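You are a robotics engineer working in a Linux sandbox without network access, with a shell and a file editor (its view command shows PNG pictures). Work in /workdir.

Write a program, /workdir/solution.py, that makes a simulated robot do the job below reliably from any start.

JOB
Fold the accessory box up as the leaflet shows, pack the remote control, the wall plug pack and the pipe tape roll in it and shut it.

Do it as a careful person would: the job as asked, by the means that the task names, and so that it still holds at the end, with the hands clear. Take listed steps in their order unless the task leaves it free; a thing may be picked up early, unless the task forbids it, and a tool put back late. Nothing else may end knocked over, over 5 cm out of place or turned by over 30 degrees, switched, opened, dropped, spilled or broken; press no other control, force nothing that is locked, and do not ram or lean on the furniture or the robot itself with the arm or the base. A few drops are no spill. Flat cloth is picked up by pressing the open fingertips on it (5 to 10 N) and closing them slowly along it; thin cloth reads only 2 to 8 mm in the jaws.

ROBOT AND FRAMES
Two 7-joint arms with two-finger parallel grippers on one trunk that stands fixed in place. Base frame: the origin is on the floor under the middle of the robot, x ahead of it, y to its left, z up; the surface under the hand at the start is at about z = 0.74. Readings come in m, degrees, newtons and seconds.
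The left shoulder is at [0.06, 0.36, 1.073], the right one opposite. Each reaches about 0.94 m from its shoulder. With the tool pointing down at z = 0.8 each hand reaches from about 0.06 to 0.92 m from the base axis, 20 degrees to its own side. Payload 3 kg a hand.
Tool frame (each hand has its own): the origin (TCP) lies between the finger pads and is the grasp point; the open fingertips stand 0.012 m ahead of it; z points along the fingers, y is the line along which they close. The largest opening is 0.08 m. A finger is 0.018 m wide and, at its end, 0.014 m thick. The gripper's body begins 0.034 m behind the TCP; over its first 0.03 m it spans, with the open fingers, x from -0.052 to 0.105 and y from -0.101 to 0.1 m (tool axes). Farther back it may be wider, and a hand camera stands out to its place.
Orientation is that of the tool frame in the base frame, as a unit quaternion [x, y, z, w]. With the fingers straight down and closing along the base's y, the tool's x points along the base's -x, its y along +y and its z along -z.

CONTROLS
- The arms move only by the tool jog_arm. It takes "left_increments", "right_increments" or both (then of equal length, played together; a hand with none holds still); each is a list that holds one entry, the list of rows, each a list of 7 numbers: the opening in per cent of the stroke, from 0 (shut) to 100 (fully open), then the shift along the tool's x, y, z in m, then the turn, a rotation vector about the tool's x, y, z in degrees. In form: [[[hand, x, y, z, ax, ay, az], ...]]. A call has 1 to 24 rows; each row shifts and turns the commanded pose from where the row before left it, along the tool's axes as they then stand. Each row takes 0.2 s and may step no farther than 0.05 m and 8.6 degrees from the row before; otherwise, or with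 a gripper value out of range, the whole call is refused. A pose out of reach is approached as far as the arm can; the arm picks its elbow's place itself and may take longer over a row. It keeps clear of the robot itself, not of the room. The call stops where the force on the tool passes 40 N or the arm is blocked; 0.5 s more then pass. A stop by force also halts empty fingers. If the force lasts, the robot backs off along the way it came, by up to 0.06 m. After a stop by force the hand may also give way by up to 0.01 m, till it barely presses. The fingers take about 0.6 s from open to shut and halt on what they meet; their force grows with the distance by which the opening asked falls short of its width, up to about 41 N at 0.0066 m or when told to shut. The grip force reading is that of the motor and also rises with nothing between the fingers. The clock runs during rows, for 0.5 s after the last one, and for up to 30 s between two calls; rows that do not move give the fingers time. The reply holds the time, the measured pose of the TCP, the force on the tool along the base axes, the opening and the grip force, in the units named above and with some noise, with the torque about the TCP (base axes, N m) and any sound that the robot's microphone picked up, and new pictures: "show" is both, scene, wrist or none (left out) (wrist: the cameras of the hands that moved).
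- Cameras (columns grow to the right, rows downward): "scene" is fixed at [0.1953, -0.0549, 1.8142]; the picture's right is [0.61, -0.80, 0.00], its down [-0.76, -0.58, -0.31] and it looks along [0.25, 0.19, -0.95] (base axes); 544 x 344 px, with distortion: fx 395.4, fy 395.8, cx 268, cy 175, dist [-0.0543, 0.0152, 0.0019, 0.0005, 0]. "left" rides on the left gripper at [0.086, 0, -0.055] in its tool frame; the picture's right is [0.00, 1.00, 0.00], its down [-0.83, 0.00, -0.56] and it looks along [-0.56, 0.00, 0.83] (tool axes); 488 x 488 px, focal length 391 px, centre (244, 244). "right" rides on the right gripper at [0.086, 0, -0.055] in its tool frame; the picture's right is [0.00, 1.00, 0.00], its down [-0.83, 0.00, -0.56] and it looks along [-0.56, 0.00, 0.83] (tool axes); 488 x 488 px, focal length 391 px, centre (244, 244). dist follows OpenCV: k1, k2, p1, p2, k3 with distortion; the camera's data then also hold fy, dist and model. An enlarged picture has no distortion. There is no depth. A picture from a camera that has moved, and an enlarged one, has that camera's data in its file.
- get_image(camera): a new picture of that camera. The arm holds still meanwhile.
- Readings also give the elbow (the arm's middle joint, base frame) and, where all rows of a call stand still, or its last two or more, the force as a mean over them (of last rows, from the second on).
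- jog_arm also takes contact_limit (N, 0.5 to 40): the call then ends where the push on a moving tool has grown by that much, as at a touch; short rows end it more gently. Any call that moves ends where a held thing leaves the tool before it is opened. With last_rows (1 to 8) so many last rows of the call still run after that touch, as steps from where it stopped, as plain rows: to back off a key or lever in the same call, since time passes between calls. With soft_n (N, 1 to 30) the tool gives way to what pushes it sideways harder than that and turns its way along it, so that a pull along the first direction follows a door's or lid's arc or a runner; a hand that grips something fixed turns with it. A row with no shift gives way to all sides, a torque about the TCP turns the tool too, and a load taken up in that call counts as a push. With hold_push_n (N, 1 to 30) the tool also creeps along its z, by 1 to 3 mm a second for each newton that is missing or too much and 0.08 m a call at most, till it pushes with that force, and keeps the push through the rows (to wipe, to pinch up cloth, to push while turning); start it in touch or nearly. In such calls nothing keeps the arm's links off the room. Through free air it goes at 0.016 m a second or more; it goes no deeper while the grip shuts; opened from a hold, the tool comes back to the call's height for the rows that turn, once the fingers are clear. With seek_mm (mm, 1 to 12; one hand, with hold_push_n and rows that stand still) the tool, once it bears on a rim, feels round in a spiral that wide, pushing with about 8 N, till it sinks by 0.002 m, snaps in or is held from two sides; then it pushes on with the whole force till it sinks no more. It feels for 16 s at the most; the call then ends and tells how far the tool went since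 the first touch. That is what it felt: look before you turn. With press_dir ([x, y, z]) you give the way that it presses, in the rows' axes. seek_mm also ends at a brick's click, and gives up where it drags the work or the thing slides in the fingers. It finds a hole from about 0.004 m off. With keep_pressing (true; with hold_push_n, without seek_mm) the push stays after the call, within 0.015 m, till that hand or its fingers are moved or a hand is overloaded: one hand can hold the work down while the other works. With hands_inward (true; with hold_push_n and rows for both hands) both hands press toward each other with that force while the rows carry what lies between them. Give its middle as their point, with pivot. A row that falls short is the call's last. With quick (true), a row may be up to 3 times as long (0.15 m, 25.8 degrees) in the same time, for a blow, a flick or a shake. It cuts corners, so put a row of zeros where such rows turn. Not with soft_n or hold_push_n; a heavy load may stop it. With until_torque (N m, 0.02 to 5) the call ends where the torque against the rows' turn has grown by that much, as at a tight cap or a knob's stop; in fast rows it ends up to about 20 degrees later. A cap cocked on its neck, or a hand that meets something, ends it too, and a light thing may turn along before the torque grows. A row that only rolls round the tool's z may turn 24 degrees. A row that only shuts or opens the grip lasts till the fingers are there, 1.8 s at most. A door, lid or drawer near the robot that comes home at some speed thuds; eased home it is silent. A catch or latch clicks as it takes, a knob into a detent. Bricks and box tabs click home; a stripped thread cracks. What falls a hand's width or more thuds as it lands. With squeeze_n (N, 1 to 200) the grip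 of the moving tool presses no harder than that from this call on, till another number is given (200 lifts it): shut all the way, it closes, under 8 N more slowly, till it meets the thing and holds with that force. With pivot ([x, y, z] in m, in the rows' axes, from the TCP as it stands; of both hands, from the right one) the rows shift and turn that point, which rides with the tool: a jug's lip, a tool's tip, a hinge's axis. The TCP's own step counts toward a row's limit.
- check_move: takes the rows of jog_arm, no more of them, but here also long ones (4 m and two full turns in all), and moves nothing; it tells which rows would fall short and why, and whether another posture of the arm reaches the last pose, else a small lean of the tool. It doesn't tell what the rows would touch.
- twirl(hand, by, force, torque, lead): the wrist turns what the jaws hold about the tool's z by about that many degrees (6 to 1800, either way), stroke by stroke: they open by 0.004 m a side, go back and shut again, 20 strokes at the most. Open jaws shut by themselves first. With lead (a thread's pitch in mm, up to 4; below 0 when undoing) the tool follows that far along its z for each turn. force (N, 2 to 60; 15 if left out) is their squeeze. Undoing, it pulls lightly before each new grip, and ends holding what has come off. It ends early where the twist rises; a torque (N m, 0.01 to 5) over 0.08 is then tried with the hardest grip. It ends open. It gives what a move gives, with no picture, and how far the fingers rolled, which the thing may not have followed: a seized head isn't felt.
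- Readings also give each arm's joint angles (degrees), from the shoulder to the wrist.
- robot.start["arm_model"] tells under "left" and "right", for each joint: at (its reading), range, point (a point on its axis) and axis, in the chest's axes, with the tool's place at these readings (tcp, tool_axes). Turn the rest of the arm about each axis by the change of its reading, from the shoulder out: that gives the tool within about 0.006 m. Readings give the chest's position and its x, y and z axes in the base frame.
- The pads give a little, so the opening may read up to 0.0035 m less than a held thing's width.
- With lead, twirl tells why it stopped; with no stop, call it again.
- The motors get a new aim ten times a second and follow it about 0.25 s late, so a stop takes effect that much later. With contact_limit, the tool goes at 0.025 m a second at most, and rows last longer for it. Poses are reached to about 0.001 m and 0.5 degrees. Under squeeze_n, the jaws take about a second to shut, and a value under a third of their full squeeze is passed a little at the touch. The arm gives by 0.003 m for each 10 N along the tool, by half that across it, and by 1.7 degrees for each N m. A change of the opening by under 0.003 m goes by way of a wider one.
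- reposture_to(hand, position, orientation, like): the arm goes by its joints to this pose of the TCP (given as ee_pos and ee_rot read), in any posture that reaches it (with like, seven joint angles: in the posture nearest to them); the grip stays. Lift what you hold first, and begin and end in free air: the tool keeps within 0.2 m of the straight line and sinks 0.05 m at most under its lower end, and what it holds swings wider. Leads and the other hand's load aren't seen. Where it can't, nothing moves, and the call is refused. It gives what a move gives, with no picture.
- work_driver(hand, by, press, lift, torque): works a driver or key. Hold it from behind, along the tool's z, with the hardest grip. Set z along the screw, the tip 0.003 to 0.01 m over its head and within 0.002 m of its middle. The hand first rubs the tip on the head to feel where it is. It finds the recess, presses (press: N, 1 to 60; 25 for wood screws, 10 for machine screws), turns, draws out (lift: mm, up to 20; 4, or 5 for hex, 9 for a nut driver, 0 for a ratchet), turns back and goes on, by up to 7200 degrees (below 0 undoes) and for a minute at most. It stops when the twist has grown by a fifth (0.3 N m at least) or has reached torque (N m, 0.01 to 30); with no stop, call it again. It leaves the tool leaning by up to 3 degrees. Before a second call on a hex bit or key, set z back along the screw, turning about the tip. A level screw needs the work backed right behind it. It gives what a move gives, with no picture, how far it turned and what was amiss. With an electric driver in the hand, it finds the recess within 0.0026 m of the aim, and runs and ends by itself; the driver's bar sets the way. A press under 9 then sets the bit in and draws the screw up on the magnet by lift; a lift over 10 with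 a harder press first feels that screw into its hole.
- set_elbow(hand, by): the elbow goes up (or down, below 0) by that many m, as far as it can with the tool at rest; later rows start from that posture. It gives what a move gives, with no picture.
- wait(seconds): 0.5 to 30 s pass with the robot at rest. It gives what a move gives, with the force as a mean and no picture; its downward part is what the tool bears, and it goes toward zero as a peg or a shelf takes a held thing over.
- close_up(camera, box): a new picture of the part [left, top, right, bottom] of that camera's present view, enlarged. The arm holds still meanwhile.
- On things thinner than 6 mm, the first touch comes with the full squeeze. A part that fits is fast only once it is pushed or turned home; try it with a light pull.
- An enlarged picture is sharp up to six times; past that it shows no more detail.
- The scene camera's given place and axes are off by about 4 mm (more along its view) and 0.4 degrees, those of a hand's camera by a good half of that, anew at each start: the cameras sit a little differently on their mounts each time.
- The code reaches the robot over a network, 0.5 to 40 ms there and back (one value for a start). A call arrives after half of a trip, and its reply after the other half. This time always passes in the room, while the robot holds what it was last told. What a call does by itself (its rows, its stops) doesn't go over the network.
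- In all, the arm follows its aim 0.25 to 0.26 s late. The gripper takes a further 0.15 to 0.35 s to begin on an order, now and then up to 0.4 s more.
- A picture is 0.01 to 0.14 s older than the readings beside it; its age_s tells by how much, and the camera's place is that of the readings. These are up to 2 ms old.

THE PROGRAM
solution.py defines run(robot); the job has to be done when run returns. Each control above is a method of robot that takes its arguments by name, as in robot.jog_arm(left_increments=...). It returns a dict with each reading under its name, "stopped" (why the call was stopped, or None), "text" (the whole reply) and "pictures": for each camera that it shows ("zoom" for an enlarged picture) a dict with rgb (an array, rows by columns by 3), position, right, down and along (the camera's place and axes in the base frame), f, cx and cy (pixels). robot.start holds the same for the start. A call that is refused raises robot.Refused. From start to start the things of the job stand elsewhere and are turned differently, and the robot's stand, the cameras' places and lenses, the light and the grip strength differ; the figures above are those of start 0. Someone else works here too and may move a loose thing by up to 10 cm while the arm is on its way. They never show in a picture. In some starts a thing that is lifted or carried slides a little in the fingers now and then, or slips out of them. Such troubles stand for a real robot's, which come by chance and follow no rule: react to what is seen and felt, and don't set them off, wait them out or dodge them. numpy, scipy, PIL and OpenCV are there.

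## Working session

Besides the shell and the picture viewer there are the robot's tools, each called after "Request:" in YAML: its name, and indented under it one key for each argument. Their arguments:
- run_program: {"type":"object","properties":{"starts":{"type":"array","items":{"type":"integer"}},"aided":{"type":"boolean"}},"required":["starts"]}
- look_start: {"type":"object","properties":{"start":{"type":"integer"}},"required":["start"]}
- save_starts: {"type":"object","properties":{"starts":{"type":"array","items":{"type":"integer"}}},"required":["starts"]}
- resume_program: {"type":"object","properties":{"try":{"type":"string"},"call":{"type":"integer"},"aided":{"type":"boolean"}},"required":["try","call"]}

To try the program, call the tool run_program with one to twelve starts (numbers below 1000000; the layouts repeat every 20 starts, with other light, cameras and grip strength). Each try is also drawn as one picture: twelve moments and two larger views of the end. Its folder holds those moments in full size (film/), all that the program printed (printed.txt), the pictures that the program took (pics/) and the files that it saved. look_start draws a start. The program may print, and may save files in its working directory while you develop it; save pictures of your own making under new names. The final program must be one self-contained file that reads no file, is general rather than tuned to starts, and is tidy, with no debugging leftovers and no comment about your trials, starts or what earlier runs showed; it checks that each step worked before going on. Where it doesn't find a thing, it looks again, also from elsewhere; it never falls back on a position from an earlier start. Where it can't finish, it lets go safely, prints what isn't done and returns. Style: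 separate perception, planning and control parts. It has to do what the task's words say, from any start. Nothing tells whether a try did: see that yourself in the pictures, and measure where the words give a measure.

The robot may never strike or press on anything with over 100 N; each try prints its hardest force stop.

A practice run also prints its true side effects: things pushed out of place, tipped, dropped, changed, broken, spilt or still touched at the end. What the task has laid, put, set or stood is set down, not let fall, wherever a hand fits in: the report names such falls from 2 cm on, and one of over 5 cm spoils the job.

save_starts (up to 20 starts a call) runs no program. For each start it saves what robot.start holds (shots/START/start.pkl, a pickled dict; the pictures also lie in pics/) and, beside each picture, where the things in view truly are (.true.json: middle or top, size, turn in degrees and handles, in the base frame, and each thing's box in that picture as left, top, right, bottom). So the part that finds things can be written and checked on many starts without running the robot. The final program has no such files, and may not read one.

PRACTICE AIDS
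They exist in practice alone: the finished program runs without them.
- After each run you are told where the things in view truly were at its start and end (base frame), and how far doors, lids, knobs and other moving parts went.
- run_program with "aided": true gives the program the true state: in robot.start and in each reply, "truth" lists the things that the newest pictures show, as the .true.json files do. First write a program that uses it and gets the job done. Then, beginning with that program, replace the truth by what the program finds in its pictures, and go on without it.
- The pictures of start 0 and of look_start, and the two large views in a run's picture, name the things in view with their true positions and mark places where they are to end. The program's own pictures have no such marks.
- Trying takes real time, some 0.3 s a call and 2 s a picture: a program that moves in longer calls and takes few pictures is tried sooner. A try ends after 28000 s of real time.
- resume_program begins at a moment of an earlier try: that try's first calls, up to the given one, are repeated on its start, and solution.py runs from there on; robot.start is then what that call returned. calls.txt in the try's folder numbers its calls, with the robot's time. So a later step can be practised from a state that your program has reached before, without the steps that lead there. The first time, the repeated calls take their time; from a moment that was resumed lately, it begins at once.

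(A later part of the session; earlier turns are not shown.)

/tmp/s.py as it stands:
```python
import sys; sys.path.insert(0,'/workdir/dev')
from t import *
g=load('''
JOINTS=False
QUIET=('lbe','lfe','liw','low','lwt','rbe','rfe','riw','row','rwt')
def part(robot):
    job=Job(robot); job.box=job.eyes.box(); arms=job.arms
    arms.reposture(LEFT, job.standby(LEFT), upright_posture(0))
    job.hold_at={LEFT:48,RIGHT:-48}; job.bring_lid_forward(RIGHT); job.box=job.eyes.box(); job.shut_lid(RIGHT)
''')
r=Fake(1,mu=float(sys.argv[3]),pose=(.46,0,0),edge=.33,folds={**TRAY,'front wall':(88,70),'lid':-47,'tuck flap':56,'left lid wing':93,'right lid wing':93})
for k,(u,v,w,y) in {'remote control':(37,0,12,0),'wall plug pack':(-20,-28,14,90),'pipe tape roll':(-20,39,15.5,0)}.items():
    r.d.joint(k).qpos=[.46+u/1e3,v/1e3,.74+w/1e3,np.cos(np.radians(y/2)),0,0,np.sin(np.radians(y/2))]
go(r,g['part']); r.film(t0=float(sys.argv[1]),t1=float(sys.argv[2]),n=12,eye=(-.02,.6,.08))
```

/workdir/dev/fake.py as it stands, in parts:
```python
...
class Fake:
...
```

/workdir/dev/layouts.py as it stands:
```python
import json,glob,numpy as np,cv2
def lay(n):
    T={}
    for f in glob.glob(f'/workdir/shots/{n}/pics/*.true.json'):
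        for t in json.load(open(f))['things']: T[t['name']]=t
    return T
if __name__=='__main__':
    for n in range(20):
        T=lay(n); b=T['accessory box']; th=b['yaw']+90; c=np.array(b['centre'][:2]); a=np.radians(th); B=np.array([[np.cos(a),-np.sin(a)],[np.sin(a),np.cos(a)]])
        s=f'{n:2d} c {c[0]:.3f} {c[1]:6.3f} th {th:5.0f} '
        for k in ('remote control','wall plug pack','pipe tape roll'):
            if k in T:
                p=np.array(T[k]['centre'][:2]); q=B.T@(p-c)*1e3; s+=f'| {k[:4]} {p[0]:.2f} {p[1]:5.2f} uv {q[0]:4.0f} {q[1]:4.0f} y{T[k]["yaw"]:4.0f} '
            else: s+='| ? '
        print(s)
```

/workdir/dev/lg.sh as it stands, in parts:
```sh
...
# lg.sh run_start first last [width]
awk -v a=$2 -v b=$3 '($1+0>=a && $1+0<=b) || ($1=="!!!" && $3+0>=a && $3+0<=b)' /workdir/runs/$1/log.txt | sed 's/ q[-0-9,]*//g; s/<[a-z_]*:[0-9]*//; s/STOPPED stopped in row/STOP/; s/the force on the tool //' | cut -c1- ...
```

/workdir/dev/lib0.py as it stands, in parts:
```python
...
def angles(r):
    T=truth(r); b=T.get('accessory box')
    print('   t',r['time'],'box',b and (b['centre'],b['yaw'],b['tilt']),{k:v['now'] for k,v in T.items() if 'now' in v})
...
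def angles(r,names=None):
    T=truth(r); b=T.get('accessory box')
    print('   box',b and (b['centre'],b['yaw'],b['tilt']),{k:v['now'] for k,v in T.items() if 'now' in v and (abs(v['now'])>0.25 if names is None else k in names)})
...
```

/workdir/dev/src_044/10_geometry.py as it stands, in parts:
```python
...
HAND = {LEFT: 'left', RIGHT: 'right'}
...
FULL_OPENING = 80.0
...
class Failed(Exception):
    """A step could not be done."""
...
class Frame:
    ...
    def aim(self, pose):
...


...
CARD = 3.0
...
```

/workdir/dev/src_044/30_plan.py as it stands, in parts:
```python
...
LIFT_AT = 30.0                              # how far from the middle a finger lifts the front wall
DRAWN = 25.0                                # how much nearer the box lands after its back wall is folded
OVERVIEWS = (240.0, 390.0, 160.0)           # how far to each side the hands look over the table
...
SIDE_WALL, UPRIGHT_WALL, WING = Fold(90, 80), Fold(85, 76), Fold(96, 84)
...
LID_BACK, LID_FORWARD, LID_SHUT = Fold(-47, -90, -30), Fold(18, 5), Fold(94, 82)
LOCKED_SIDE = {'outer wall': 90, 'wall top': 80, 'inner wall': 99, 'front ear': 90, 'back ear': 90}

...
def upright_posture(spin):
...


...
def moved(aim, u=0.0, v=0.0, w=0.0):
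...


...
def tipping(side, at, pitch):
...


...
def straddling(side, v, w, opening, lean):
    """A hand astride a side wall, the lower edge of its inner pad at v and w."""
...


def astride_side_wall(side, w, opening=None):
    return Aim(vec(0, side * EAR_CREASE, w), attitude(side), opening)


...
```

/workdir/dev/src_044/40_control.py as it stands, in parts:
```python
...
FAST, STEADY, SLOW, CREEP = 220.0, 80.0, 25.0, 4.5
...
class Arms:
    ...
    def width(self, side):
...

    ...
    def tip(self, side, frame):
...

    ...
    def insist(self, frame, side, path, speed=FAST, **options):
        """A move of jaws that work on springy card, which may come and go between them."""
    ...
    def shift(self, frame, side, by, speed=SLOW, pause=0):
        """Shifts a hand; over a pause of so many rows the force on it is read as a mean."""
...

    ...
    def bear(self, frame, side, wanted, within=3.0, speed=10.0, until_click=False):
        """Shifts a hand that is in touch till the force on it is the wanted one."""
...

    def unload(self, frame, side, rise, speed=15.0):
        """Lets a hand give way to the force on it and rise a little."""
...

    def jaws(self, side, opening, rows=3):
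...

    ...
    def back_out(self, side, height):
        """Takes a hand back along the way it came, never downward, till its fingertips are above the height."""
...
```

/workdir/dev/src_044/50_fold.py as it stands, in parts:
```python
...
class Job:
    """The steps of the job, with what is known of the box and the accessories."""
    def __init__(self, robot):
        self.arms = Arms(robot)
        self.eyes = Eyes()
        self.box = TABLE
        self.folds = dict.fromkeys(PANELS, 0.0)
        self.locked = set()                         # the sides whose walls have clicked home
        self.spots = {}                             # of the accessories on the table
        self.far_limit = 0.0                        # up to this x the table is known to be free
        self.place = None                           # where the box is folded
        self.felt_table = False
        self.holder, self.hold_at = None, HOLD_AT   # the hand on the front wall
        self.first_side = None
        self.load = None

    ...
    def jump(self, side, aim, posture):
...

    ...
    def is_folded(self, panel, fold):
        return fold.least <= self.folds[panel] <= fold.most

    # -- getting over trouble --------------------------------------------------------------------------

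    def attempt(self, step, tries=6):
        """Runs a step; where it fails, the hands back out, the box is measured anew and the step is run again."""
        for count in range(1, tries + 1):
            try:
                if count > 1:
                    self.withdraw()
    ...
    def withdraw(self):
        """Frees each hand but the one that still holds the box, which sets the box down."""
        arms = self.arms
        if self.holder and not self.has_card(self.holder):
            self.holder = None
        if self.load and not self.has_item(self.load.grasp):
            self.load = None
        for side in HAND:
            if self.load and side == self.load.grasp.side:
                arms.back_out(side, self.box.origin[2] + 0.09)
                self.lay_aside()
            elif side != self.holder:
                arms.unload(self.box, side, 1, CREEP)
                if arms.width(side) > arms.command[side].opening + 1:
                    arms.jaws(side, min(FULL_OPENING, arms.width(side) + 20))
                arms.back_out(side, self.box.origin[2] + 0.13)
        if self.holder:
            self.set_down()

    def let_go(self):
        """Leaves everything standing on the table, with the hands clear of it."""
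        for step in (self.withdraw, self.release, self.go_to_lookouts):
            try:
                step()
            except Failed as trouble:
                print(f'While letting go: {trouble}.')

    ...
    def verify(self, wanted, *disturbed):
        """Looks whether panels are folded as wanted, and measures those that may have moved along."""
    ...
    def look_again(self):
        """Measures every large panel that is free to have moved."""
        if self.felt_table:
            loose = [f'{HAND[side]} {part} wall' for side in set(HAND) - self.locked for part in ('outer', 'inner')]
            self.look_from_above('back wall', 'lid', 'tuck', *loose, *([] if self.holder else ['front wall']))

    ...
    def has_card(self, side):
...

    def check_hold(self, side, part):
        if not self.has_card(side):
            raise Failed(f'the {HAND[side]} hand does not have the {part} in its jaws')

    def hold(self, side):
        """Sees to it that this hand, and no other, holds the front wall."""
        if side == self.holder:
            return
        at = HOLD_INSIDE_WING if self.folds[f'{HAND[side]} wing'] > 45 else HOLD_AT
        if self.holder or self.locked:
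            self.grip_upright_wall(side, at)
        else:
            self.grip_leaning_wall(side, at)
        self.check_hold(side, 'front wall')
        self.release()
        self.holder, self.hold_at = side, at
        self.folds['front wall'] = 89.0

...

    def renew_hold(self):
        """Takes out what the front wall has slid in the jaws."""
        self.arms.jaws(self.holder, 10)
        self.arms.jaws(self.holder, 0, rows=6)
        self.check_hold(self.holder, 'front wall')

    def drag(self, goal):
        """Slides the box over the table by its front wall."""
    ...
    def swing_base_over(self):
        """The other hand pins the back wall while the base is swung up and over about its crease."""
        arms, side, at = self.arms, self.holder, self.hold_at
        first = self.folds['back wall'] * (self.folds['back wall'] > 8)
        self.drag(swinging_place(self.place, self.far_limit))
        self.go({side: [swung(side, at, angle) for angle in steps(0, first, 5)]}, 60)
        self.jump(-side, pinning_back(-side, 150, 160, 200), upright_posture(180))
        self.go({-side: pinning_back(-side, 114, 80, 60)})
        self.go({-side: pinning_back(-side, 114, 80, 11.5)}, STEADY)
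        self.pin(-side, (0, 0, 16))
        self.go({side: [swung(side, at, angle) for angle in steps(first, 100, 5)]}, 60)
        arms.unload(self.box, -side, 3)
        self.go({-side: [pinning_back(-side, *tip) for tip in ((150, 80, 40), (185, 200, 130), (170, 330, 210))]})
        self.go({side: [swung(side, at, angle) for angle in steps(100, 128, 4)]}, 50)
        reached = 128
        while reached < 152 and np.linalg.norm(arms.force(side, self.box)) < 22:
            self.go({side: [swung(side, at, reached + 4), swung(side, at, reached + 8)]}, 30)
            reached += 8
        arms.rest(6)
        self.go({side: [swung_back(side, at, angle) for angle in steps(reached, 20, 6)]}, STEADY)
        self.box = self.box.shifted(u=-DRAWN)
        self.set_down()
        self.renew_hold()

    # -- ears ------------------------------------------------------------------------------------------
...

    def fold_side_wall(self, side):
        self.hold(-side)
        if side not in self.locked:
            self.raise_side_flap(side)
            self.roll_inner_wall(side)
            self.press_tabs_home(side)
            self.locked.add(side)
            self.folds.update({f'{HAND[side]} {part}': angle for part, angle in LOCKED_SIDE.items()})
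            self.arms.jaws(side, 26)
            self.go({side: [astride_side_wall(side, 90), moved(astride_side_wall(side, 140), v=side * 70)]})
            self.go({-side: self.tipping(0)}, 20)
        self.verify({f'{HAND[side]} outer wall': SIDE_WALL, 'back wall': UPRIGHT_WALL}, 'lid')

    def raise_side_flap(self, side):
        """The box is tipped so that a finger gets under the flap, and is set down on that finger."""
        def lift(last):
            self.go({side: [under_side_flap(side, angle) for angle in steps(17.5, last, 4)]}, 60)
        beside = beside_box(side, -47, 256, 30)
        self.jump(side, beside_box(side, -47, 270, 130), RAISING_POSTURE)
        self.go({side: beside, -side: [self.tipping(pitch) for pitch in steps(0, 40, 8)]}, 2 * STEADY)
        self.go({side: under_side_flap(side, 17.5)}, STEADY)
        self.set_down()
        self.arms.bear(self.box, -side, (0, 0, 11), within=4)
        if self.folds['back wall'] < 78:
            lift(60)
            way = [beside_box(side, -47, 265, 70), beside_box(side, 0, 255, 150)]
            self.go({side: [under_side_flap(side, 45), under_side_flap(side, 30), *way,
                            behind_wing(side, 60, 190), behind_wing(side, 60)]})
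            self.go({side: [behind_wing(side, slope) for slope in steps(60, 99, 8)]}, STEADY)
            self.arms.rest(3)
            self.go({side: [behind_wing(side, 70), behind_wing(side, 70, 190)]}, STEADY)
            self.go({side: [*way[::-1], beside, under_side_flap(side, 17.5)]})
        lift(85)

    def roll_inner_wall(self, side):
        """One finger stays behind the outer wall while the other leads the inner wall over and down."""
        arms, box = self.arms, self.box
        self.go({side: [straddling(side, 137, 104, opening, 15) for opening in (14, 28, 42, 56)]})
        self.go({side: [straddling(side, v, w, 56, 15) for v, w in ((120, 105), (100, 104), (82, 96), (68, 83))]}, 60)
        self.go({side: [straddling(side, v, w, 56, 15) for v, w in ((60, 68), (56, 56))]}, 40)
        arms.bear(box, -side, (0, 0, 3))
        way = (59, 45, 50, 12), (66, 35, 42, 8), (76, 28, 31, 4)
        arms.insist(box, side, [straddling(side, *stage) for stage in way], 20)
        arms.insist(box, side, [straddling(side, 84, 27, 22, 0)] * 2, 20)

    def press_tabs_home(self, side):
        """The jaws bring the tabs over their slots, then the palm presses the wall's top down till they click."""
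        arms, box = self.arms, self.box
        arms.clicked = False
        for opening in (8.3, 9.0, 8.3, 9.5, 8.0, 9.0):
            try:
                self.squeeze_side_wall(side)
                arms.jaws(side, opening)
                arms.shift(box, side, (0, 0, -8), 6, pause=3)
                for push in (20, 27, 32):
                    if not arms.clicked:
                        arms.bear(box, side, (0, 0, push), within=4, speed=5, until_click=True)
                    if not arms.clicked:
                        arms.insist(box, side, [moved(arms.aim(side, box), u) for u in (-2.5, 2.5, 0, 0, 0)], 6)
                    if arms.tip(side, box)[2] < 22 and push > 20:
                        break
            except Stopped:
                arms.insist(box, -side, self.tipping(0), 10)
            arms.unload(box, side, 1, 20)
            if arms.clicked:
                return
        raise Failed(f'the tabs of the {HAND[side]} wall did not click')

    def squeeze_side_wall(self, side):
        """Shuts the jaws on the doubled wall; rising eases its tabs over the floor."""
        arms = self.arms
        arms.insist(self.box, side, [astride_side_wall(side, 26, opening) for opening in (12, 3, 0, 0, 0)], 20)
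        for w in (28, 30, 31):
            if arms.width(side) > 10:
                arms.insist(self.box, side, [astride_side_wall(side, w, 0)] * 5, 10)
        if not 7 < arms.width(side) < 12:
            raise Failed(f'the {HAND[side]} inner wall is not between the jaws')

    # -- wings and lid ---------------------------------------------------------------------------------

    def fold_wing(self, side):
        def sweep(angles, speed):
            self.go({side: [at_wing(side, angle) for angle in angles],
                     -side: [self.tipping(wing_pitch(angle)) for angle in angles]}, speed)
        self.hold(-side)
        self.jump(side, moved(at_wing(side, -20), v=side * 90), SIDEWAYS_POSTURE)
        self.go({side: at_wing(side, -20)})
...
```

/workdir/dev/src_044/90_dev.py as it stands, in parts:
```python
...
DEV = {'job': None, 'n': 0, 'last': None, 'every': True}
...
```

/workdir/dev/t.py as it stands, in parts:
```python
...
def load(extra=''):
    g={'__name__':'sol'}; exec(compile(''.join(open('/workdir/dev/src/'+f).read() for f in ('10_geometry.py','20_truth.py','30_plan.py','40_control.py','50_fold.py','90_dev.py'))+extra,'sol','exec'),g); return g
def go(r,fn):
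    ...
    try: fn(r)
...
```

```bash
cd /workdir/dev
grep -h "grip_leaning_wall:[0-9]*<" ../runs/04[234]_start*/log.txt | grep "grip_leaning_wall:10" | sed -E 's/.* o([0-9.]+) .*/\1/' | sort -n | tr '\n' ' '; echo
python - <<'EOF'
def sub(path, old, new):
    s = open(path).read()
    assert s.count(old) == 1, (path, old, s.count(old))
    open(path, 'w').write(s.replace(old, new))
G, E, P, C, F, D = ('src/%s.py' % n for n in ('10_geometry', '25_eyes', '30_plan', '40_control', '50_fold', '90_dev'))
sub(F, '''    def renew_hold(self):
        """Takes out what the front wall has slid in the jaws."""
        self.arms.jaws(self.holder, 10)
        self.arms.jaws(self.holder, 0, rows=6)
        self.check_hold(self.holder, 'front wall')

''', '')
sub(F, "        self.renew_hold()\n", "        self.check_hold(side, 'front wall')\n")
sub(F, '''    def check_hold(self, side, part):
        if not self.has_card(side):
''', '''    def check_hold(self, side, part):
        for _ in range(3):
            if self.arms.width(side) > CARD + 1:
                self.arms.jaws(side, 0, rows=4)
        if not self.has_card(side):
''')
sub(F, '''        if self.holder and not self.has_card(self.holder):
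            self.holder = None
''', '''        if self.holder and not self.has_card(self.holder):
            side, self.holder = self.holder, None
            self.lift_off(side)
''')
sub(F, "                arms.back_out(side, self.box.origin[2] + 0.13)\n", "                arms.back_out(side, self.box.origin[2] + (CLEAR - 10) / 1000)\n")
sub(F, '''    def let_go(self):''', '''    def lift_off(self, side):
        """Takes a hand straight up off a wall, with its jaws so wide open that the wall springs free."""
        self.arms.jaws(side, FULL_OPENING)
        self.arms.shift(self.box, side, (0, 0, max(0.0, CLEAR - self.arms.tip(side, self.box)[2])), 50)

    def let_go(self):''')
sub(P, "DRAWN = 25.0 ", "CLEAR = 140.0                               # fingertips at this height are clear of the walls\nDRAWN = 25.0 ")
sub(P, "LOCKED_SIDE = {", "CURLED_SIDE = {'outer wall': 47, 'wall top': 52, 'inner wall': 35}\nLOCKED_SIDE = {")

s = open(F).read()
a, b = s.index("    def fold_side_wall("), s.index("    def raise_side_flap(")
s = s[:a] + '''    def fold_side_wall(self, side):
        self.hold(-side)
        if side not in self.locked:
            self.lock_side_wall(side)
            self.arms.jaws(side, 26)
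            self.go({side: [astride_side_wall(side, 90), moved(astride_side_wall(side, CLEAR), v=side * 70)]})
            self.go({-side: self.tipping(0)}, 20)
        self.verify({f'{HAND[side]} outer wall': SIDE_WALL, 'back wall': UPRIGHT_WALL}, 'lid')

    def lock_side_wall(self, side):
        def note(angles):
            self.folds.update({f'{HAND[side]} {part}': angle for part, angle in angles.items()})
        if self.folds[f'{HAND[side]} wall top'] < CURLED_SIDE['wall top']:
            self.raise_side_flap(side)
            way = rolling_straight_flap(side)
        else:
            self.reach_for_curled_flap(side)
            way = rolling_curled_flap(side)
        note(CURLED_SIDE)
        try:
            self.roll_inner_wall(side, way)
            self.press_tabs_home(side)
        except Failed:
            self.lift_off(side)
            raise
        note(LOCKED_SIDE)
        self.locked.add(side)

''' + s[b:]
a, b = s.index("        lift(85)\n"), s.index("    # -- wings and lid")
s = s[:a] + '''        lift(85)
        self.go({side: [straddling(side, 137, 104, opening, 15) for opening in (14, 28, 42, 56)]})

    def reach_for_curled_flap(self, side):
        start = rolling_curled_flap(side)[0]
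        self.jump(side, moved(start, w=80), upright_posture(0))
        self.go({side: start}, STEADY)
        self.arms.bear(self.box, -side, (0, 0, 11), within=4)

    def roll_inner_wall(self, side, way_over):
        """One finger leads the inner wall over and down while the other comes behind the outer wall."""
        self.go({side: way_over}, 60)
        self.go({side: straddling(side, 56, 56, 56, 15)}, 40)
        self.arms.bear(self.box, -side, (0, 0, 3))
        self.arms.insist(self.box, side, closing_on_side_wall(side), 20)

    def press_tabs_home(self, side):
        self.arms.clicked = False
        for opening in (8.3, 9.0, 8.3, 9.5, 8.0, 9.0):
            try:
                if self.squeeze_side_wall(side):
                    self.press_wall_top(side, opening)
            except Stopped:
                self.arms.insist(self.box, -side, self.tipping(0), 10)
            self.arms.unload(self.box, side, 1, 20)
            if self.arms.clicked:
                return
        raise Failed(f'the tabs of the {HAND[side]} wall did not click')

    def squeeze_side_wall(self, side):
        """Tells whether the jaws could be shut on the doubled wall; rising eases its tabs over the floor."""
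        arms = self.arms
        arms.insist(self.box, side, [astride_side_wall(side, 26, opening) for opening in (12, 3, 0, 0, 0)], 20)
        for w in (28, 30, 31, 32, 33, 34):
            if arms.width(side) > 10:
                arms.insist(self.box, side, [astride_side_wall(side, w, 0)] * 5, 10)
        if arms.width(side) < 7:
            raise Failed(f'the {HAND[side]} inner wall is not between the jaws')
        return arms.width(side) < 12

    def press_wall_top(self, side, opening):
        """The jaws keep the tabs over their slots while the palm presses the wall's top down till they click."""
        arms, box = self.arms, self.box
        arms.jaws(side, opening)
        arms.shift(box, side, (0, 0, min(-8.0, 20 - arms.aim(side, box).tip[2] + 3)), 6, pause=3)
        for push in (20, 27, 32):
            if not arms.clicked:
                arms.bear(box, side, (0, 0, push), within=4, speed=5, until_click=True)
            if not arms.clicked:
                arms.insist(box, side, [moved(arms.aim(side, box), u) for u in (-2.5, 2.5, 0, 0, 0)], 6)
            if arms.tip(side, box)[2] < 22 and push > 20:
                break

''' + s[b:]
s = s.replace("min(-8.0, 20 - arms.aim(side, box).tip[2] + 3)", "min(-8.0, 23 - arms.aim(side, box).tip[2])")
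open(F, 'w').write(s)
sub(P, '''def astride_side_wall(''', '''def rolling_straight_flap(side):
    """The inner finger's way over the top of a flap that stands upright before it."""
    return [straddling(side, v, w, 56, 15) for v, w in ((120, 105), (100, 104), (82, 96), (68, 83), (60, 68))]


def rolling_curled_flap(side):
    """The same for a flap that was rolled before and has sprung back; here the outer finger keeps low."""
    way = (175, 80, FULL_OPENING), (100, 80, FULL_OPENING), (65, 78, FULL_OPENING), (52, 70, 66)
    return [straddling(side, *stage, 30) for stage in way]


def closing_on_side_wall(side):
    way = (59, 45, 50, 12), (66, 35, 42, 8), (76, 28, 31, 4), (84, 27, 22, 0), (84, 27, 22, 0)
    return [straddling(side, *stage) for stage in way]


def astride_side_wall(''')
EOF
cat > /workdir/dev/x_inject.py <<'EOF'


# ---- DEV: fault injection ----
INJ = {'n': 0}
_press_top, _bear2 = Job.press_wall_top, Job.roll_inner_wall


def inj_press(self, side, opening):
    if side == self.first_side and not INJ.get('a'):
        INJ['a'] = 1
        raise Failed('INJECTED after squeeze')
    return _press_top(self, side, opening)


def inj_roll(self, side, way):
    if side != self.first_side and not INJ.get('b'):
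        INJ['b'] = 1
        self.go({side: way}, 60)
        raise Failed('INJECTED in roll')
    return _bear2(self, side, way)


Job.press_wall_top, Job.roll_inner_wall = inj_press, inj_roll
EOF
cat > t2.py <<'EOF'
from t import *
g=load(open(sys.argv[2]).read()); r=Fake(int(sys.argv[1])); go(r,g['run'])
EOF
(python t2.py 12 x_inject.py > /tmp/f12.txt 2>&1 &) ; python t2.py 9 x_inject.py > /tmp/f9.txt 2>&1; sleep 25; grep -n "!!!\|EXC\|Gave\|folded, packed" /tmp/f9.txt /tmp/f12.txt | cut -c1-200; awk '/INJECTED/{c=22} c&&c--' /tmp/f9.txt | sed 's/ q[-0-9,]*//g; s/<[a-z_]*:[0-9]*//' | cut -c1-190
```

```text
2.4 2.5 2.5 2.5 2.5 2.6 2.6 2.7 2.7 2.8 2.8 2.8 2.8 2.8 2.8 2.8 2.9 3.0 3.0 3.0 3.0 3.0 3.0 3.1 3.1 3.2 
/tmp/f9.txt:159:!!! FAIL 158 ['lock_side_wall', 'press_tabs_home'] INJECTED after squeeze
/tmp/f9.txt:231:!!! FAIL 229 ['lock_side_wall', 'press_tabs_home'] the tabs of the left wall did not click
/tmp/f9.txt:302:!!! FAIL 299 ['lock_side_wall', 'press_tabs_home'] the tabs of the left wall did not click
/tmp/f9.txt:375:!!! FAIL 371 ['lock_side_wall', 'press_tabs_home'] the tabs of the left wall did not click
/tmp/f9.txt:446:!!! FAIL 441 ['lock_side_wall', 'press_tabs_home'] the tabs of the left wall did not click
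/tmp/f9.txt:518:!!! FAIL 512 ['lock_side_wall', 'press_tabs_home'] the tabs of the left wall did not click
/tmp/f9.txt:527:Gave up locking the first side wall: the tabs of the left wall did not click. Not done: locking the first side wall, locking the other side wall, folding the first lid wing, folding th
/tmp/f12.txt:48:!!! FAIL 46 ['raise_front_wall', 'pry_front_wall'] force on the left tool passed its limit
/tmp/f12.txt:171:!!! FAIL 168 ['lock_side_wall', 'press_tabs_home'] INJECTED after squeeze
/tmp/f12.txt:243:!!! FAIL 239 ['lock_side_wall', 'press_tabs_home'] the tabs of the left wall did not click
/tmp/f12.txt:315:!!! FAIL 310 ['lock_side_wall', 'press_tabs_home'] the tabs of the left wall did not click
/tmp/f12.txt:387:!!! FAIL 381 ['lock_side_wall', 'press_tabs_home'] the tabs of the left wall did not click
/tmp/f12.txt:460:!!! FAIL 453 ['lock_side_wall', 'press_tabs_home'] the tabs of the left wall did not click
/tmp/f12.txt:533:!!! FAIL 525 ['lock_side_wall', 'press_tabs_home'] the tabs of the left wall did not click
/tmp/f12.txt:542:Gave up locking the first side wall: the tabs of the left wall did not click. Not done: locking the first side wall, locking the other side wall, folding the first lid wing, folding t
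!!! FAIL 158 ['lock_side_wall', 'press_tabs_home'] INJECTED after squeeze
159 293.0 withdraw:13 fw=88 | l [-0.0,100.3,141.0] F[0,0,0] o80.0
160 293.9 withdraw:16 
161 294.8 set_down:1 box[0,-3,6]y0t4 fw=85 | r [-61.4,-69.5,30.1] F[0,0,1] o2.3
162 297.6 go_to_lookout:3  | l [15.0,230.3,320.1] F[0,0,0] o80.0
163 298.5 look_again:4 
164 300.2 reach_for_curled_flap:2 box[0,0,6]y0t4 | l [0.0,209.7,139.9] F[0,0,0] o80.0
165 301.7 reach_for_curled_flap:3  | l [0.0,209.6,60.0] F[0,0,0] o80.0
166 303.2 reach_for_curled_flap:4 box[0,0,5]y0t3 fw=87 | r [-61.7,-66.5,26.7] F[0,0,1] o2.3
167 304.7 reach_for_curled_flap:4 box[0,0,3]y0t1 fw=88 l=0 | r [-61.8,-66.5,23.5] F[0,0,1] o2.3
168 306.2 reach_for_curled_flap:4 box[0,0,2]y0 fw=90 | r [-61.8,-66.5,20.8] F[0,0,3] o2.3
169 307.7 reach_for_curled_flap:4  | r [-61.9,-66.6,20.6] F[0,0,8] o2.3
170 310.8 roll_inner_wall:2  | l [0.0,80.6,53.5] F[0,0,0] o66.0 | r [-61.8,-66.6,20.4] F[0,0,8] o2.3
171 311.7 roll_inner_wall:3  | l [0.0,83.0,48.8] F[0,0,0] o56.0 | r [-61.8,-66.6,20.3] F[0,0,8] o2.3
172 313.0 roll_inner_wall:4  | r [-61.8,-66.6,20.4] F[0,0,4] o2.3
173 315.3 roll_inner_wall:5 box[0,-1,2]y-0 | l [0.0,95.0,27.0] F[0,0,0] o22.0 | r [-61.8,-67.2,20.5] F[0,-1,4] o2.3
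174 317.0 squeeze_side_wall:3  | l [-0.0,99.8,25.9] F[0,-1,0] o8.2 | r [-61.7,-66.8,20.2] F[0,0,4] o2.3
175 318.1 press_wall_top:3 box[0,-1,2]y0
176 320.6 press_wall_top:4  | l [0.0,99.5,20.1] F[0,-2,5] o8.7 | r [-61.5,-66.5,20.7] F[1,0,5] o2.3
177 322.9 press_wall_top:7 box[0,-1,1]y0 | l [0.0,99.4,19.9] F[0,-1,16] o8.7 | r [-61.5,-66.4,20.6] F[1,0,5] o2.3
178 324.4 press_wall_top:7  | l [0.0,99.3,19.9] F[0,0,19] o8.7 | r [-61.5,-66.4,20.5] F[1,0,5] o2.3
179 327.5 press_wall_top:9  | l [-0.4,99.1,19.9] F[-1,-1,19] o8.7 | r [-61.6,-66.6,20.1] F[0,0,4] o2.3
```

```bash
cd /workdir/dev; sed -n 148,162p /tmp/f9.txt | sed 's/ q[-0-9,]*//g; s/<[a-z_]*:[0-9]*//' | cut -c1-200; grep -n -i "click\|latch" fake.py | cut -c1-260
```

```text
148 271.7 raise_side_flap:9 fw=90 | r [-61.4,-69.9,25.8] F[0,0,5] o2.3
149 273.0 raise_side_flap:9 box[0,-1,2]y-0 row=0 | r [-61.4,-69.9,25.3] F[0,0,8] o2.3
150 278.1 raise_side_flap:19 box[1,-1,2]y-0 low=79 lwt=5 | l [-0.2,137.9,99.6] F[0,1,0] o-0.0 | r [-61.3,-69.8,24.9] F[0,0,8] o2.3
151 279.4 raise_side_flap:20 liw=4 low=80 | l [-0.0,164.4,96.9] F[0,1,0] o55.9 | r [-61.5,-69.8,24.9] F[0,0,8] o2.3
152 281.9 roll_inner_wall:2 box[1,-2,2]y-0 bw=79 lbe=95 liw=14 low=90 lwt=73 | l [0.0,87.9,62.6] F[0,2,4] o55.9 | r [-61.2,-70.2,24.9] F[0,0,8] o2.3
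153 282.8 roll_inner_wall:3 bw=80 liw=29 lwt=74 | l [-0.0,83.3,50.6] F[0,1,4] o56.0 | r [-61.2,-70.2,24.8] F[0,0,7] o2.3
154 284.1 roll_inner_wall:4 lbe=96 lwt=75 | r [-61.2,-70.2,24.8] F[0,0,4] o2.3
155 286.4 roll_inner_wall:5 box[0,-2,2]y0 bw=81 lbe=89 lfe=91 liw=85 low=89 lwt=77 | l [-0.0,93.7,27.9] F[0,-3,2] o22.2 | r [-61.3,-69.4,23.2] F[0,2,0] o2.3
156 288.1 squeeze_side_wall:3 bw=82 lbe=90 lfe=90 liw=91 low=90 lwt=89 | l [-0.0,99.1,26.9] F[0,-3,2] o8.2
157 289.2 lift_off:2 box[0,-3,3]y0t1 bw=83 fw=88 liw=90 lwt=90 l=1 | l [-0.0,100.3,26.0] F[0,0,0] o80.0 | r [-61.3,-69.9,23.5] F[0,0,1] o2.3
158 292.1 lift_off:3 fw=89 | l [-0.0,100.3,140.0] F[0,0,0] o80.0
!!! FAIL 158 ['lock_side_wall', 'press_tabs_home'] INJECTED after squeeze
159 293.0 withdraw:13 fw=88 | l [-0.0,100.3,141.0] F[0,0,0] o80.0
160 293.9 withdraw:16 
161 294.8 set_down:1 box[0,-3,6]y0t4 fw=85 | r [-61.4,-69.5,30.1] F[0,0,1] o2.3
99:            if a[0]>84 and a.sum()>267.5 and not s.lock[i[0]]: s.lock[i]=True; s.sound='click'
```

```bash
cd /workdir/dev; grep -n "locked" src/50_fold.py; python - <<'EOF'
def sub(path, old, new):
    s = open(path).read()
    assert s.count(old) == 1, (path, old, s.count(old))
    open(path, 'w').write(s.replace(old, new))
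F='src/50_fold.py'
sub(F, "        self.locked = set()                         # the sides whose walls have clicked home\n", "")
sub(F, """        return fold.least <= self.folds[panel] <= fold.most
""", """        return fold.least <= self.folds[panel] <= fold.most

    def is_locked(self, side):
        \"\"\"A side wall stays upright only with its tabs in their slots.\"\"\"
        return self.is_folded(f'{HAND[side]} outer wall', SIDE_WALL)

    def note_side_wall(self, side, angles):
        self.folds.update({f'{HAND[side]} {part}': angle for part, angle in angles.items()})
""")
sub(F, "for side in set(HAND) - self.locked for part in ('outer', 'inner')]", "for side in HAND if not self.is_locked(side)\n                     for part in ('outer', 'inner')]")
sub(F, "        if self.holder or self.locked:\n", "        if self.holder or any(map(self.is_locked, HAND)):\n")
sub(F, """        if side not in self.locked:
            self.lock_side_wall(side)
            self.arms.jaws(side, 26)
            self.go({side: [astride_side_wall(side, 90), moved(astride_side_wall(side, CLEAR), v=side * 70)]})
            self.go({-side: self.tipping(0)}, 20)
""", """        if not self.is_locked(side):
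            self.lock_side_wall(side)
        self.note_side_wall(side, LOCKED_SIDE)
""")
sub(F, """        def note(angles):
            self.folds.update({f'{HAND[side]} {part}': angle for part, angle in angles.items()})
""", "")
sub(F, "        note(CURLED_SIDE)\n", "        self.note_side_wall(side, CURLED_SIDE)\n")
sub(F, """        note(LOCKED_SIDE)
        self.locked.add(side)
""", """        self.arms.jaws(side, 26)
        self.go({side: [astride_side_wall(side, 90), moved(astride_side_wall(side, CLEAR), v=side * 70)]})
        self.go({-side: self.tipping(0)}, 20)
""")
EOF
cat > /workdir/dev/x_inject.py <<'EOF'


# ---- DEV: fault injection ----
INJ = {'n': 0}
_squeeze, _roll = Job.squeeze_side_wall, Job.roll_inner_wall


def inj_squeeze(self, side):
    if side == self.first_side and not INJ.get('a'):
        INJ['a'] = 1
        if type(self.arms.robot).__name__ != 'Fake':
            _squeeze(self, side)
        raise Failed('INJECTED after squeeze')
    return _squeeze(self, side)


def inj_roll(self, side, way):
    if side != self.first_side and not INJ.get('b'):
        INJ['b'] = 1
        self.go({side: way}, 60)
        raise Failed('INJECTED in roll')
    return _roll(self, side, way)


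Job.squeeze_side_wall, Job.roll_inner_wall = inj_squeeze, inj_roll
EOF
(python t2.py 12 x_inject.py > /tmp/f12.txt 2>&1 &) ; python t2.py 9 x_inject.py > /tmp/f9.txt 2>&1; sleep 25; grep -n "!!!\|EXC\|Gave\|folded, packed" /tmp/f9.txt /tmp/f12.txt | cut -c1-200; grep -B2 -A15 INJECTED /tmp/f9.txt | sed 's/ q[-0-9,]*//g; s/<[a-z_]*:[0-9]*//' | cut -c1-170;  grep -E "^(reach_for|roll_inner|lift_off)" /tmp/f9.txt /tmp/f12.txt | cut -c1-220
```

```text
16:        self.locked = set()                         # the sides whose walls have clicked home
176:            loose = [f'{HAND[side]} {part} wall' for side in set(HAND) - self.locked for part in ('outer', 'inner')]
287:        if self.holder or self.locked:
407:        if side not in self.locked:
431:        self.locked.add(side)
/tmp/f9.txt:158:!!! FAIL 157 ['lock_side_wall', 'press_tabs_home'] INJECTED after squeeze
/tmp/f9.txt:223:!!! FAIL 221 ['lock_side_wall', 'press_tabs_home'] the tabs of the left wall did not click
/tmp/f9.txt:311:!!! FAIL 308 ['fold_side_wall', 'lock_side_wall'] INJECTED in roll
/tmp/f9.txt:478:The box is folded, packed and shut.
/tmp/f12.txt:48:!!! FAIL 46 ['raise_front_wall', 'pry_front_wall'] force on the left tool passed its limit
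/tmp/f12.txt:170:!!! FAIL 167 ['lock_side_wall', 'press_tabs_home'] INJECTED after squeeze
/tmp/f12.txt:235:!!! FAIL 231 ['lock_side_wall', 'press_tabs_home'] the tabs of the left wall did not click
/tmp/f12.txt:301:!!! FAIL 296 ['lock_side_wall', 'press_tabs_home'] the tabs of the left wall did not click
/tmp/f12.txt:345:!!! FAIL 339 ['fold_side_wall', 'lock_side_wall'] INJECTED in roll
/tmp/f12.txt:513:The box is folded, packed and shut.
156 287.5 lift_off:2 liw=71 low=87 lwt=65 | l [-0.0,94.6,27.6] F[0,-1,1] o80.0
157 290.4 lift_off:3 box[0,-3,2]y0 fw=89 lbe=87 liw=46 low=52 lwt=43 | l [-0.0,95.0,139.4] F[0,0,0] o80.0 | r [-61.3,-69.9,23.5] F[0,0,1] o2.3
!!! FAIL 157 ['lock_side_wall', 'press_tabs_home'] INJECTED after squeeze
158 291.3 withdraw:13  | l [-0.0,95.0,140.4] F[0,0,0] o80.0
159 292.2 withdraw:16 
160 293.1 set_down:1 box[0,-3,5]y0t3 fw=86 | r [-61.4,-69.5,30.1] F[0,0,1] o2.3
161 295.9 go_to_lookout:3  | l [15.0,230.3,320.1] F[0,0,0] o80.0
162 296.8 look_again:5 
163 298.5 reach_for_curled_flap:2 box[0,0,5]y0t3 | l [0.0,209.7,139.9] F[0,0,0] o80.0
164 300.0 reach_for_curled_flap:3  | l [0.0,209.6,60.0] F[0,0,0] o80.0
165 301.5 reach_for_curled_flap:4 box[0,0,4]y0t2 fw=88 | r [-61.6,-66.8,26.8] F[0,0,1] o2.3
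166 303.0 reach_for_curled_flap:4 box[0,0,2]y0 fw=89 | r [-61.7,-66.8,23.5] F[0,0,1] o2.3
167 304.5 reach_for_curled_flap:4 fw=90 | r [-61.7,-66.8,23.0] F[0,0,7] o2.3
168 307.6 roll_inner_wall:2 box[0,-4,1]y-0 liw=50 low=68 lwt=36 | l [0.5,86.1,56.2] F[1,12,6] o68.6 | r [-62.1,-69.4,22.9] F[-1,-6,7] o2.3
169 308.5 roll_inner_wall:3 box[0,-4,2]y-0 liw=88 low=72 lwt=11 | l [0.3,84.3,48.4] F[1,3,-1] o62.5 | r [-62.2,-69.4,22.9] F[-1,-6,7] o2.3
170 310.0 roll_inner_wall:4  | r [-62.2,-69.5,22.9] F[0,-2,4] o2.3
171 312.3 roll_inner_wall:5 box[-1,-3,1]y-0 bw=82 lbe=93 liw=98 low=71 lwt=17 l=1 | l [0.1,90.3,37.5] F[0,-10,23] o61.5 | r [-62.3,-69.2,22.5] F[0,-1,3] o2.3
172 314.0 squeeze_side_wall:3 box[-1,-5,1]y0 lbe=84 liw=89 low=63 lwt=26 l=0 | l [0.4,97.4,35.6] F[1,-6,21] o61.8 | r [-62.1,-68.9,23.1] F[0,0,4] o2.3
--
307 519.2 lift_off:2 riw=9 rwt=75 | l [-61.6,70.7,26.2] F[0,1,5] o2.3 | r [-0.0,-87.4,61.8] F[0,-1,2] o80.0
308 521.3 lift_off:3 rbe=90 riw=1 row=52 rwt=41 | l [-61.7,70.6,25.9] F[0,1,4] o2.3 | r [-0.0,-87.0,138.9] F[0,0,0] o80.0
!!! FAIL 308 ['fold_side_wall', 'lock_side_wall'] INJECTED in roll
309 522.2 withdraw:13  | l [-61.7,70.6,25.9] F[0,1,4] o2.3 | r [-0.0,-87.0,139.9] F[0,0,0] o80.0
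310 523.1 withdraw:16  | l [-61.6,70.6,25.9] F[0,1,4] o2.3
311 524.0 set_down:1 box[0,2,3]y0t1 fw=88 | l [-61.4,70.3,30.0] F[0,0,1] o2.3
312 526.2 go_to_lookout:3  | r [15.0,-222.7,320.1] F[0,0,0] o80.0
313 527.1 look_again:5 
314 528.6 reach_for_curled_flap:2 box[0,0,3]y0t1 | r [-0.0,-209.7,140.0] F[0,0,0] o80.0
315 530.1 reach_for_curled_flap:3  | r [0.0,-209.6,60.0] F[0,0,0] o80.0
316 531.6 reach_for_curled_flap:4 box[0,-1,2]y0 fw=90 | l [-61.6,68.1,27.6] F[0,0,3] o2.3
317 533.1 reach_for_curled_flap:4  | l [-61.7,68.1,27.6] F[0,0,9] o2.3
318 536.2 roll_inner_wall:2 riw=9 row=90 rwt=76 | l [-61.6,68.2,27.4] F[0,0,9] o2.3 | r [-0.0,-81.1,54.6] F[0,-1,2] o66.0
319 537.1 roll_inner_wall:3 box[0,-1,1]y0 riw=10 rwt=92 | l [-61.6,68.2,27.3] F[0,0,8] o2.3 | r [-0.0,-83.3,50.1] F[0,0,3] o56.0
320 538.4 roll_inner_wall:4 box[0,-1,2]y0 | l [-61.6,68.2,27.3] F[0,0,4] o2.3
321 540.7 roll_inner_wall:5 box[0,0,2]y0 bw=84 rfe=91 riw=63 row=89 rwt=97 rw=0 | l [-61.4,68.7,27.7] F[0,1,5] o2.3 | r [0.0,-94.1,28.0] F[0,2,2] o22.3
322 542.4 squeeze_side_wall:3 rfe=90 riw=90 row=90 rwt=90 | l [-61.4,68.8,28.2] F[0,1,6] o2.3 | r [0.0,-100.2,27.0] F[0,0,2] o8.2
323 543.5 press_wall_top:3  | l [-61.4,68.7,28.2] F[0,1,6] o2.3
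/tmp/f9.txt:roll_inner_wall gap 0.023 hand hand lim 23 l4 low 0.103 rl7 side 0.48  right body/front wall 0@406; right body/right back ear 5@280; left body/left wall top 5@533; right body/right front ear 6@285
/tmp/f9.txt:lift_off       gap 0.036 hand hand lim 25 r4 low 0.106 rl7 side 0.48  left body/left inner wall 0@382; right body/front wall 2@288; left body/left wall top 4@518; right body/right back ear 5@287
/tmp/f9.txt:reach_for_curled_flap gap 0.184 hand l6b lim 21 l4 low 0.103 rl7 side 0.48  right body/front wall 1@392; left body/left wall top 5@527; right body/right front ear 6@297; right body/right back ear 6@302
/tmp/f12.txt:roll_inner_wall gap 0.021 hand hand lim 21 l4 low 0.103 rl7 side 0.48  left body/left wall top 0@602; right body/front wall 2@335; left body/left inner wall 2@601; left body/left outer wall 2@602
/tmp/f12.txt:lift_off       gap 0.027 hand hand lim 24 l4 low 0.105 ll7 side 0.48  left body/left inner wall 0@411; right body/front wall 1@411; left body/left wall top 1@579; left body/left outer wall 3@579
/tmp/f12.txt:reach_for_curled_flap gap 0.167 hand l6b lim 19 l4 low 0.103 rl7 side 0.48  left body/left wall top 1@588; right body/front wall 2@421; left body/left inner wall 2@592; left body/front wall 3@588
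```

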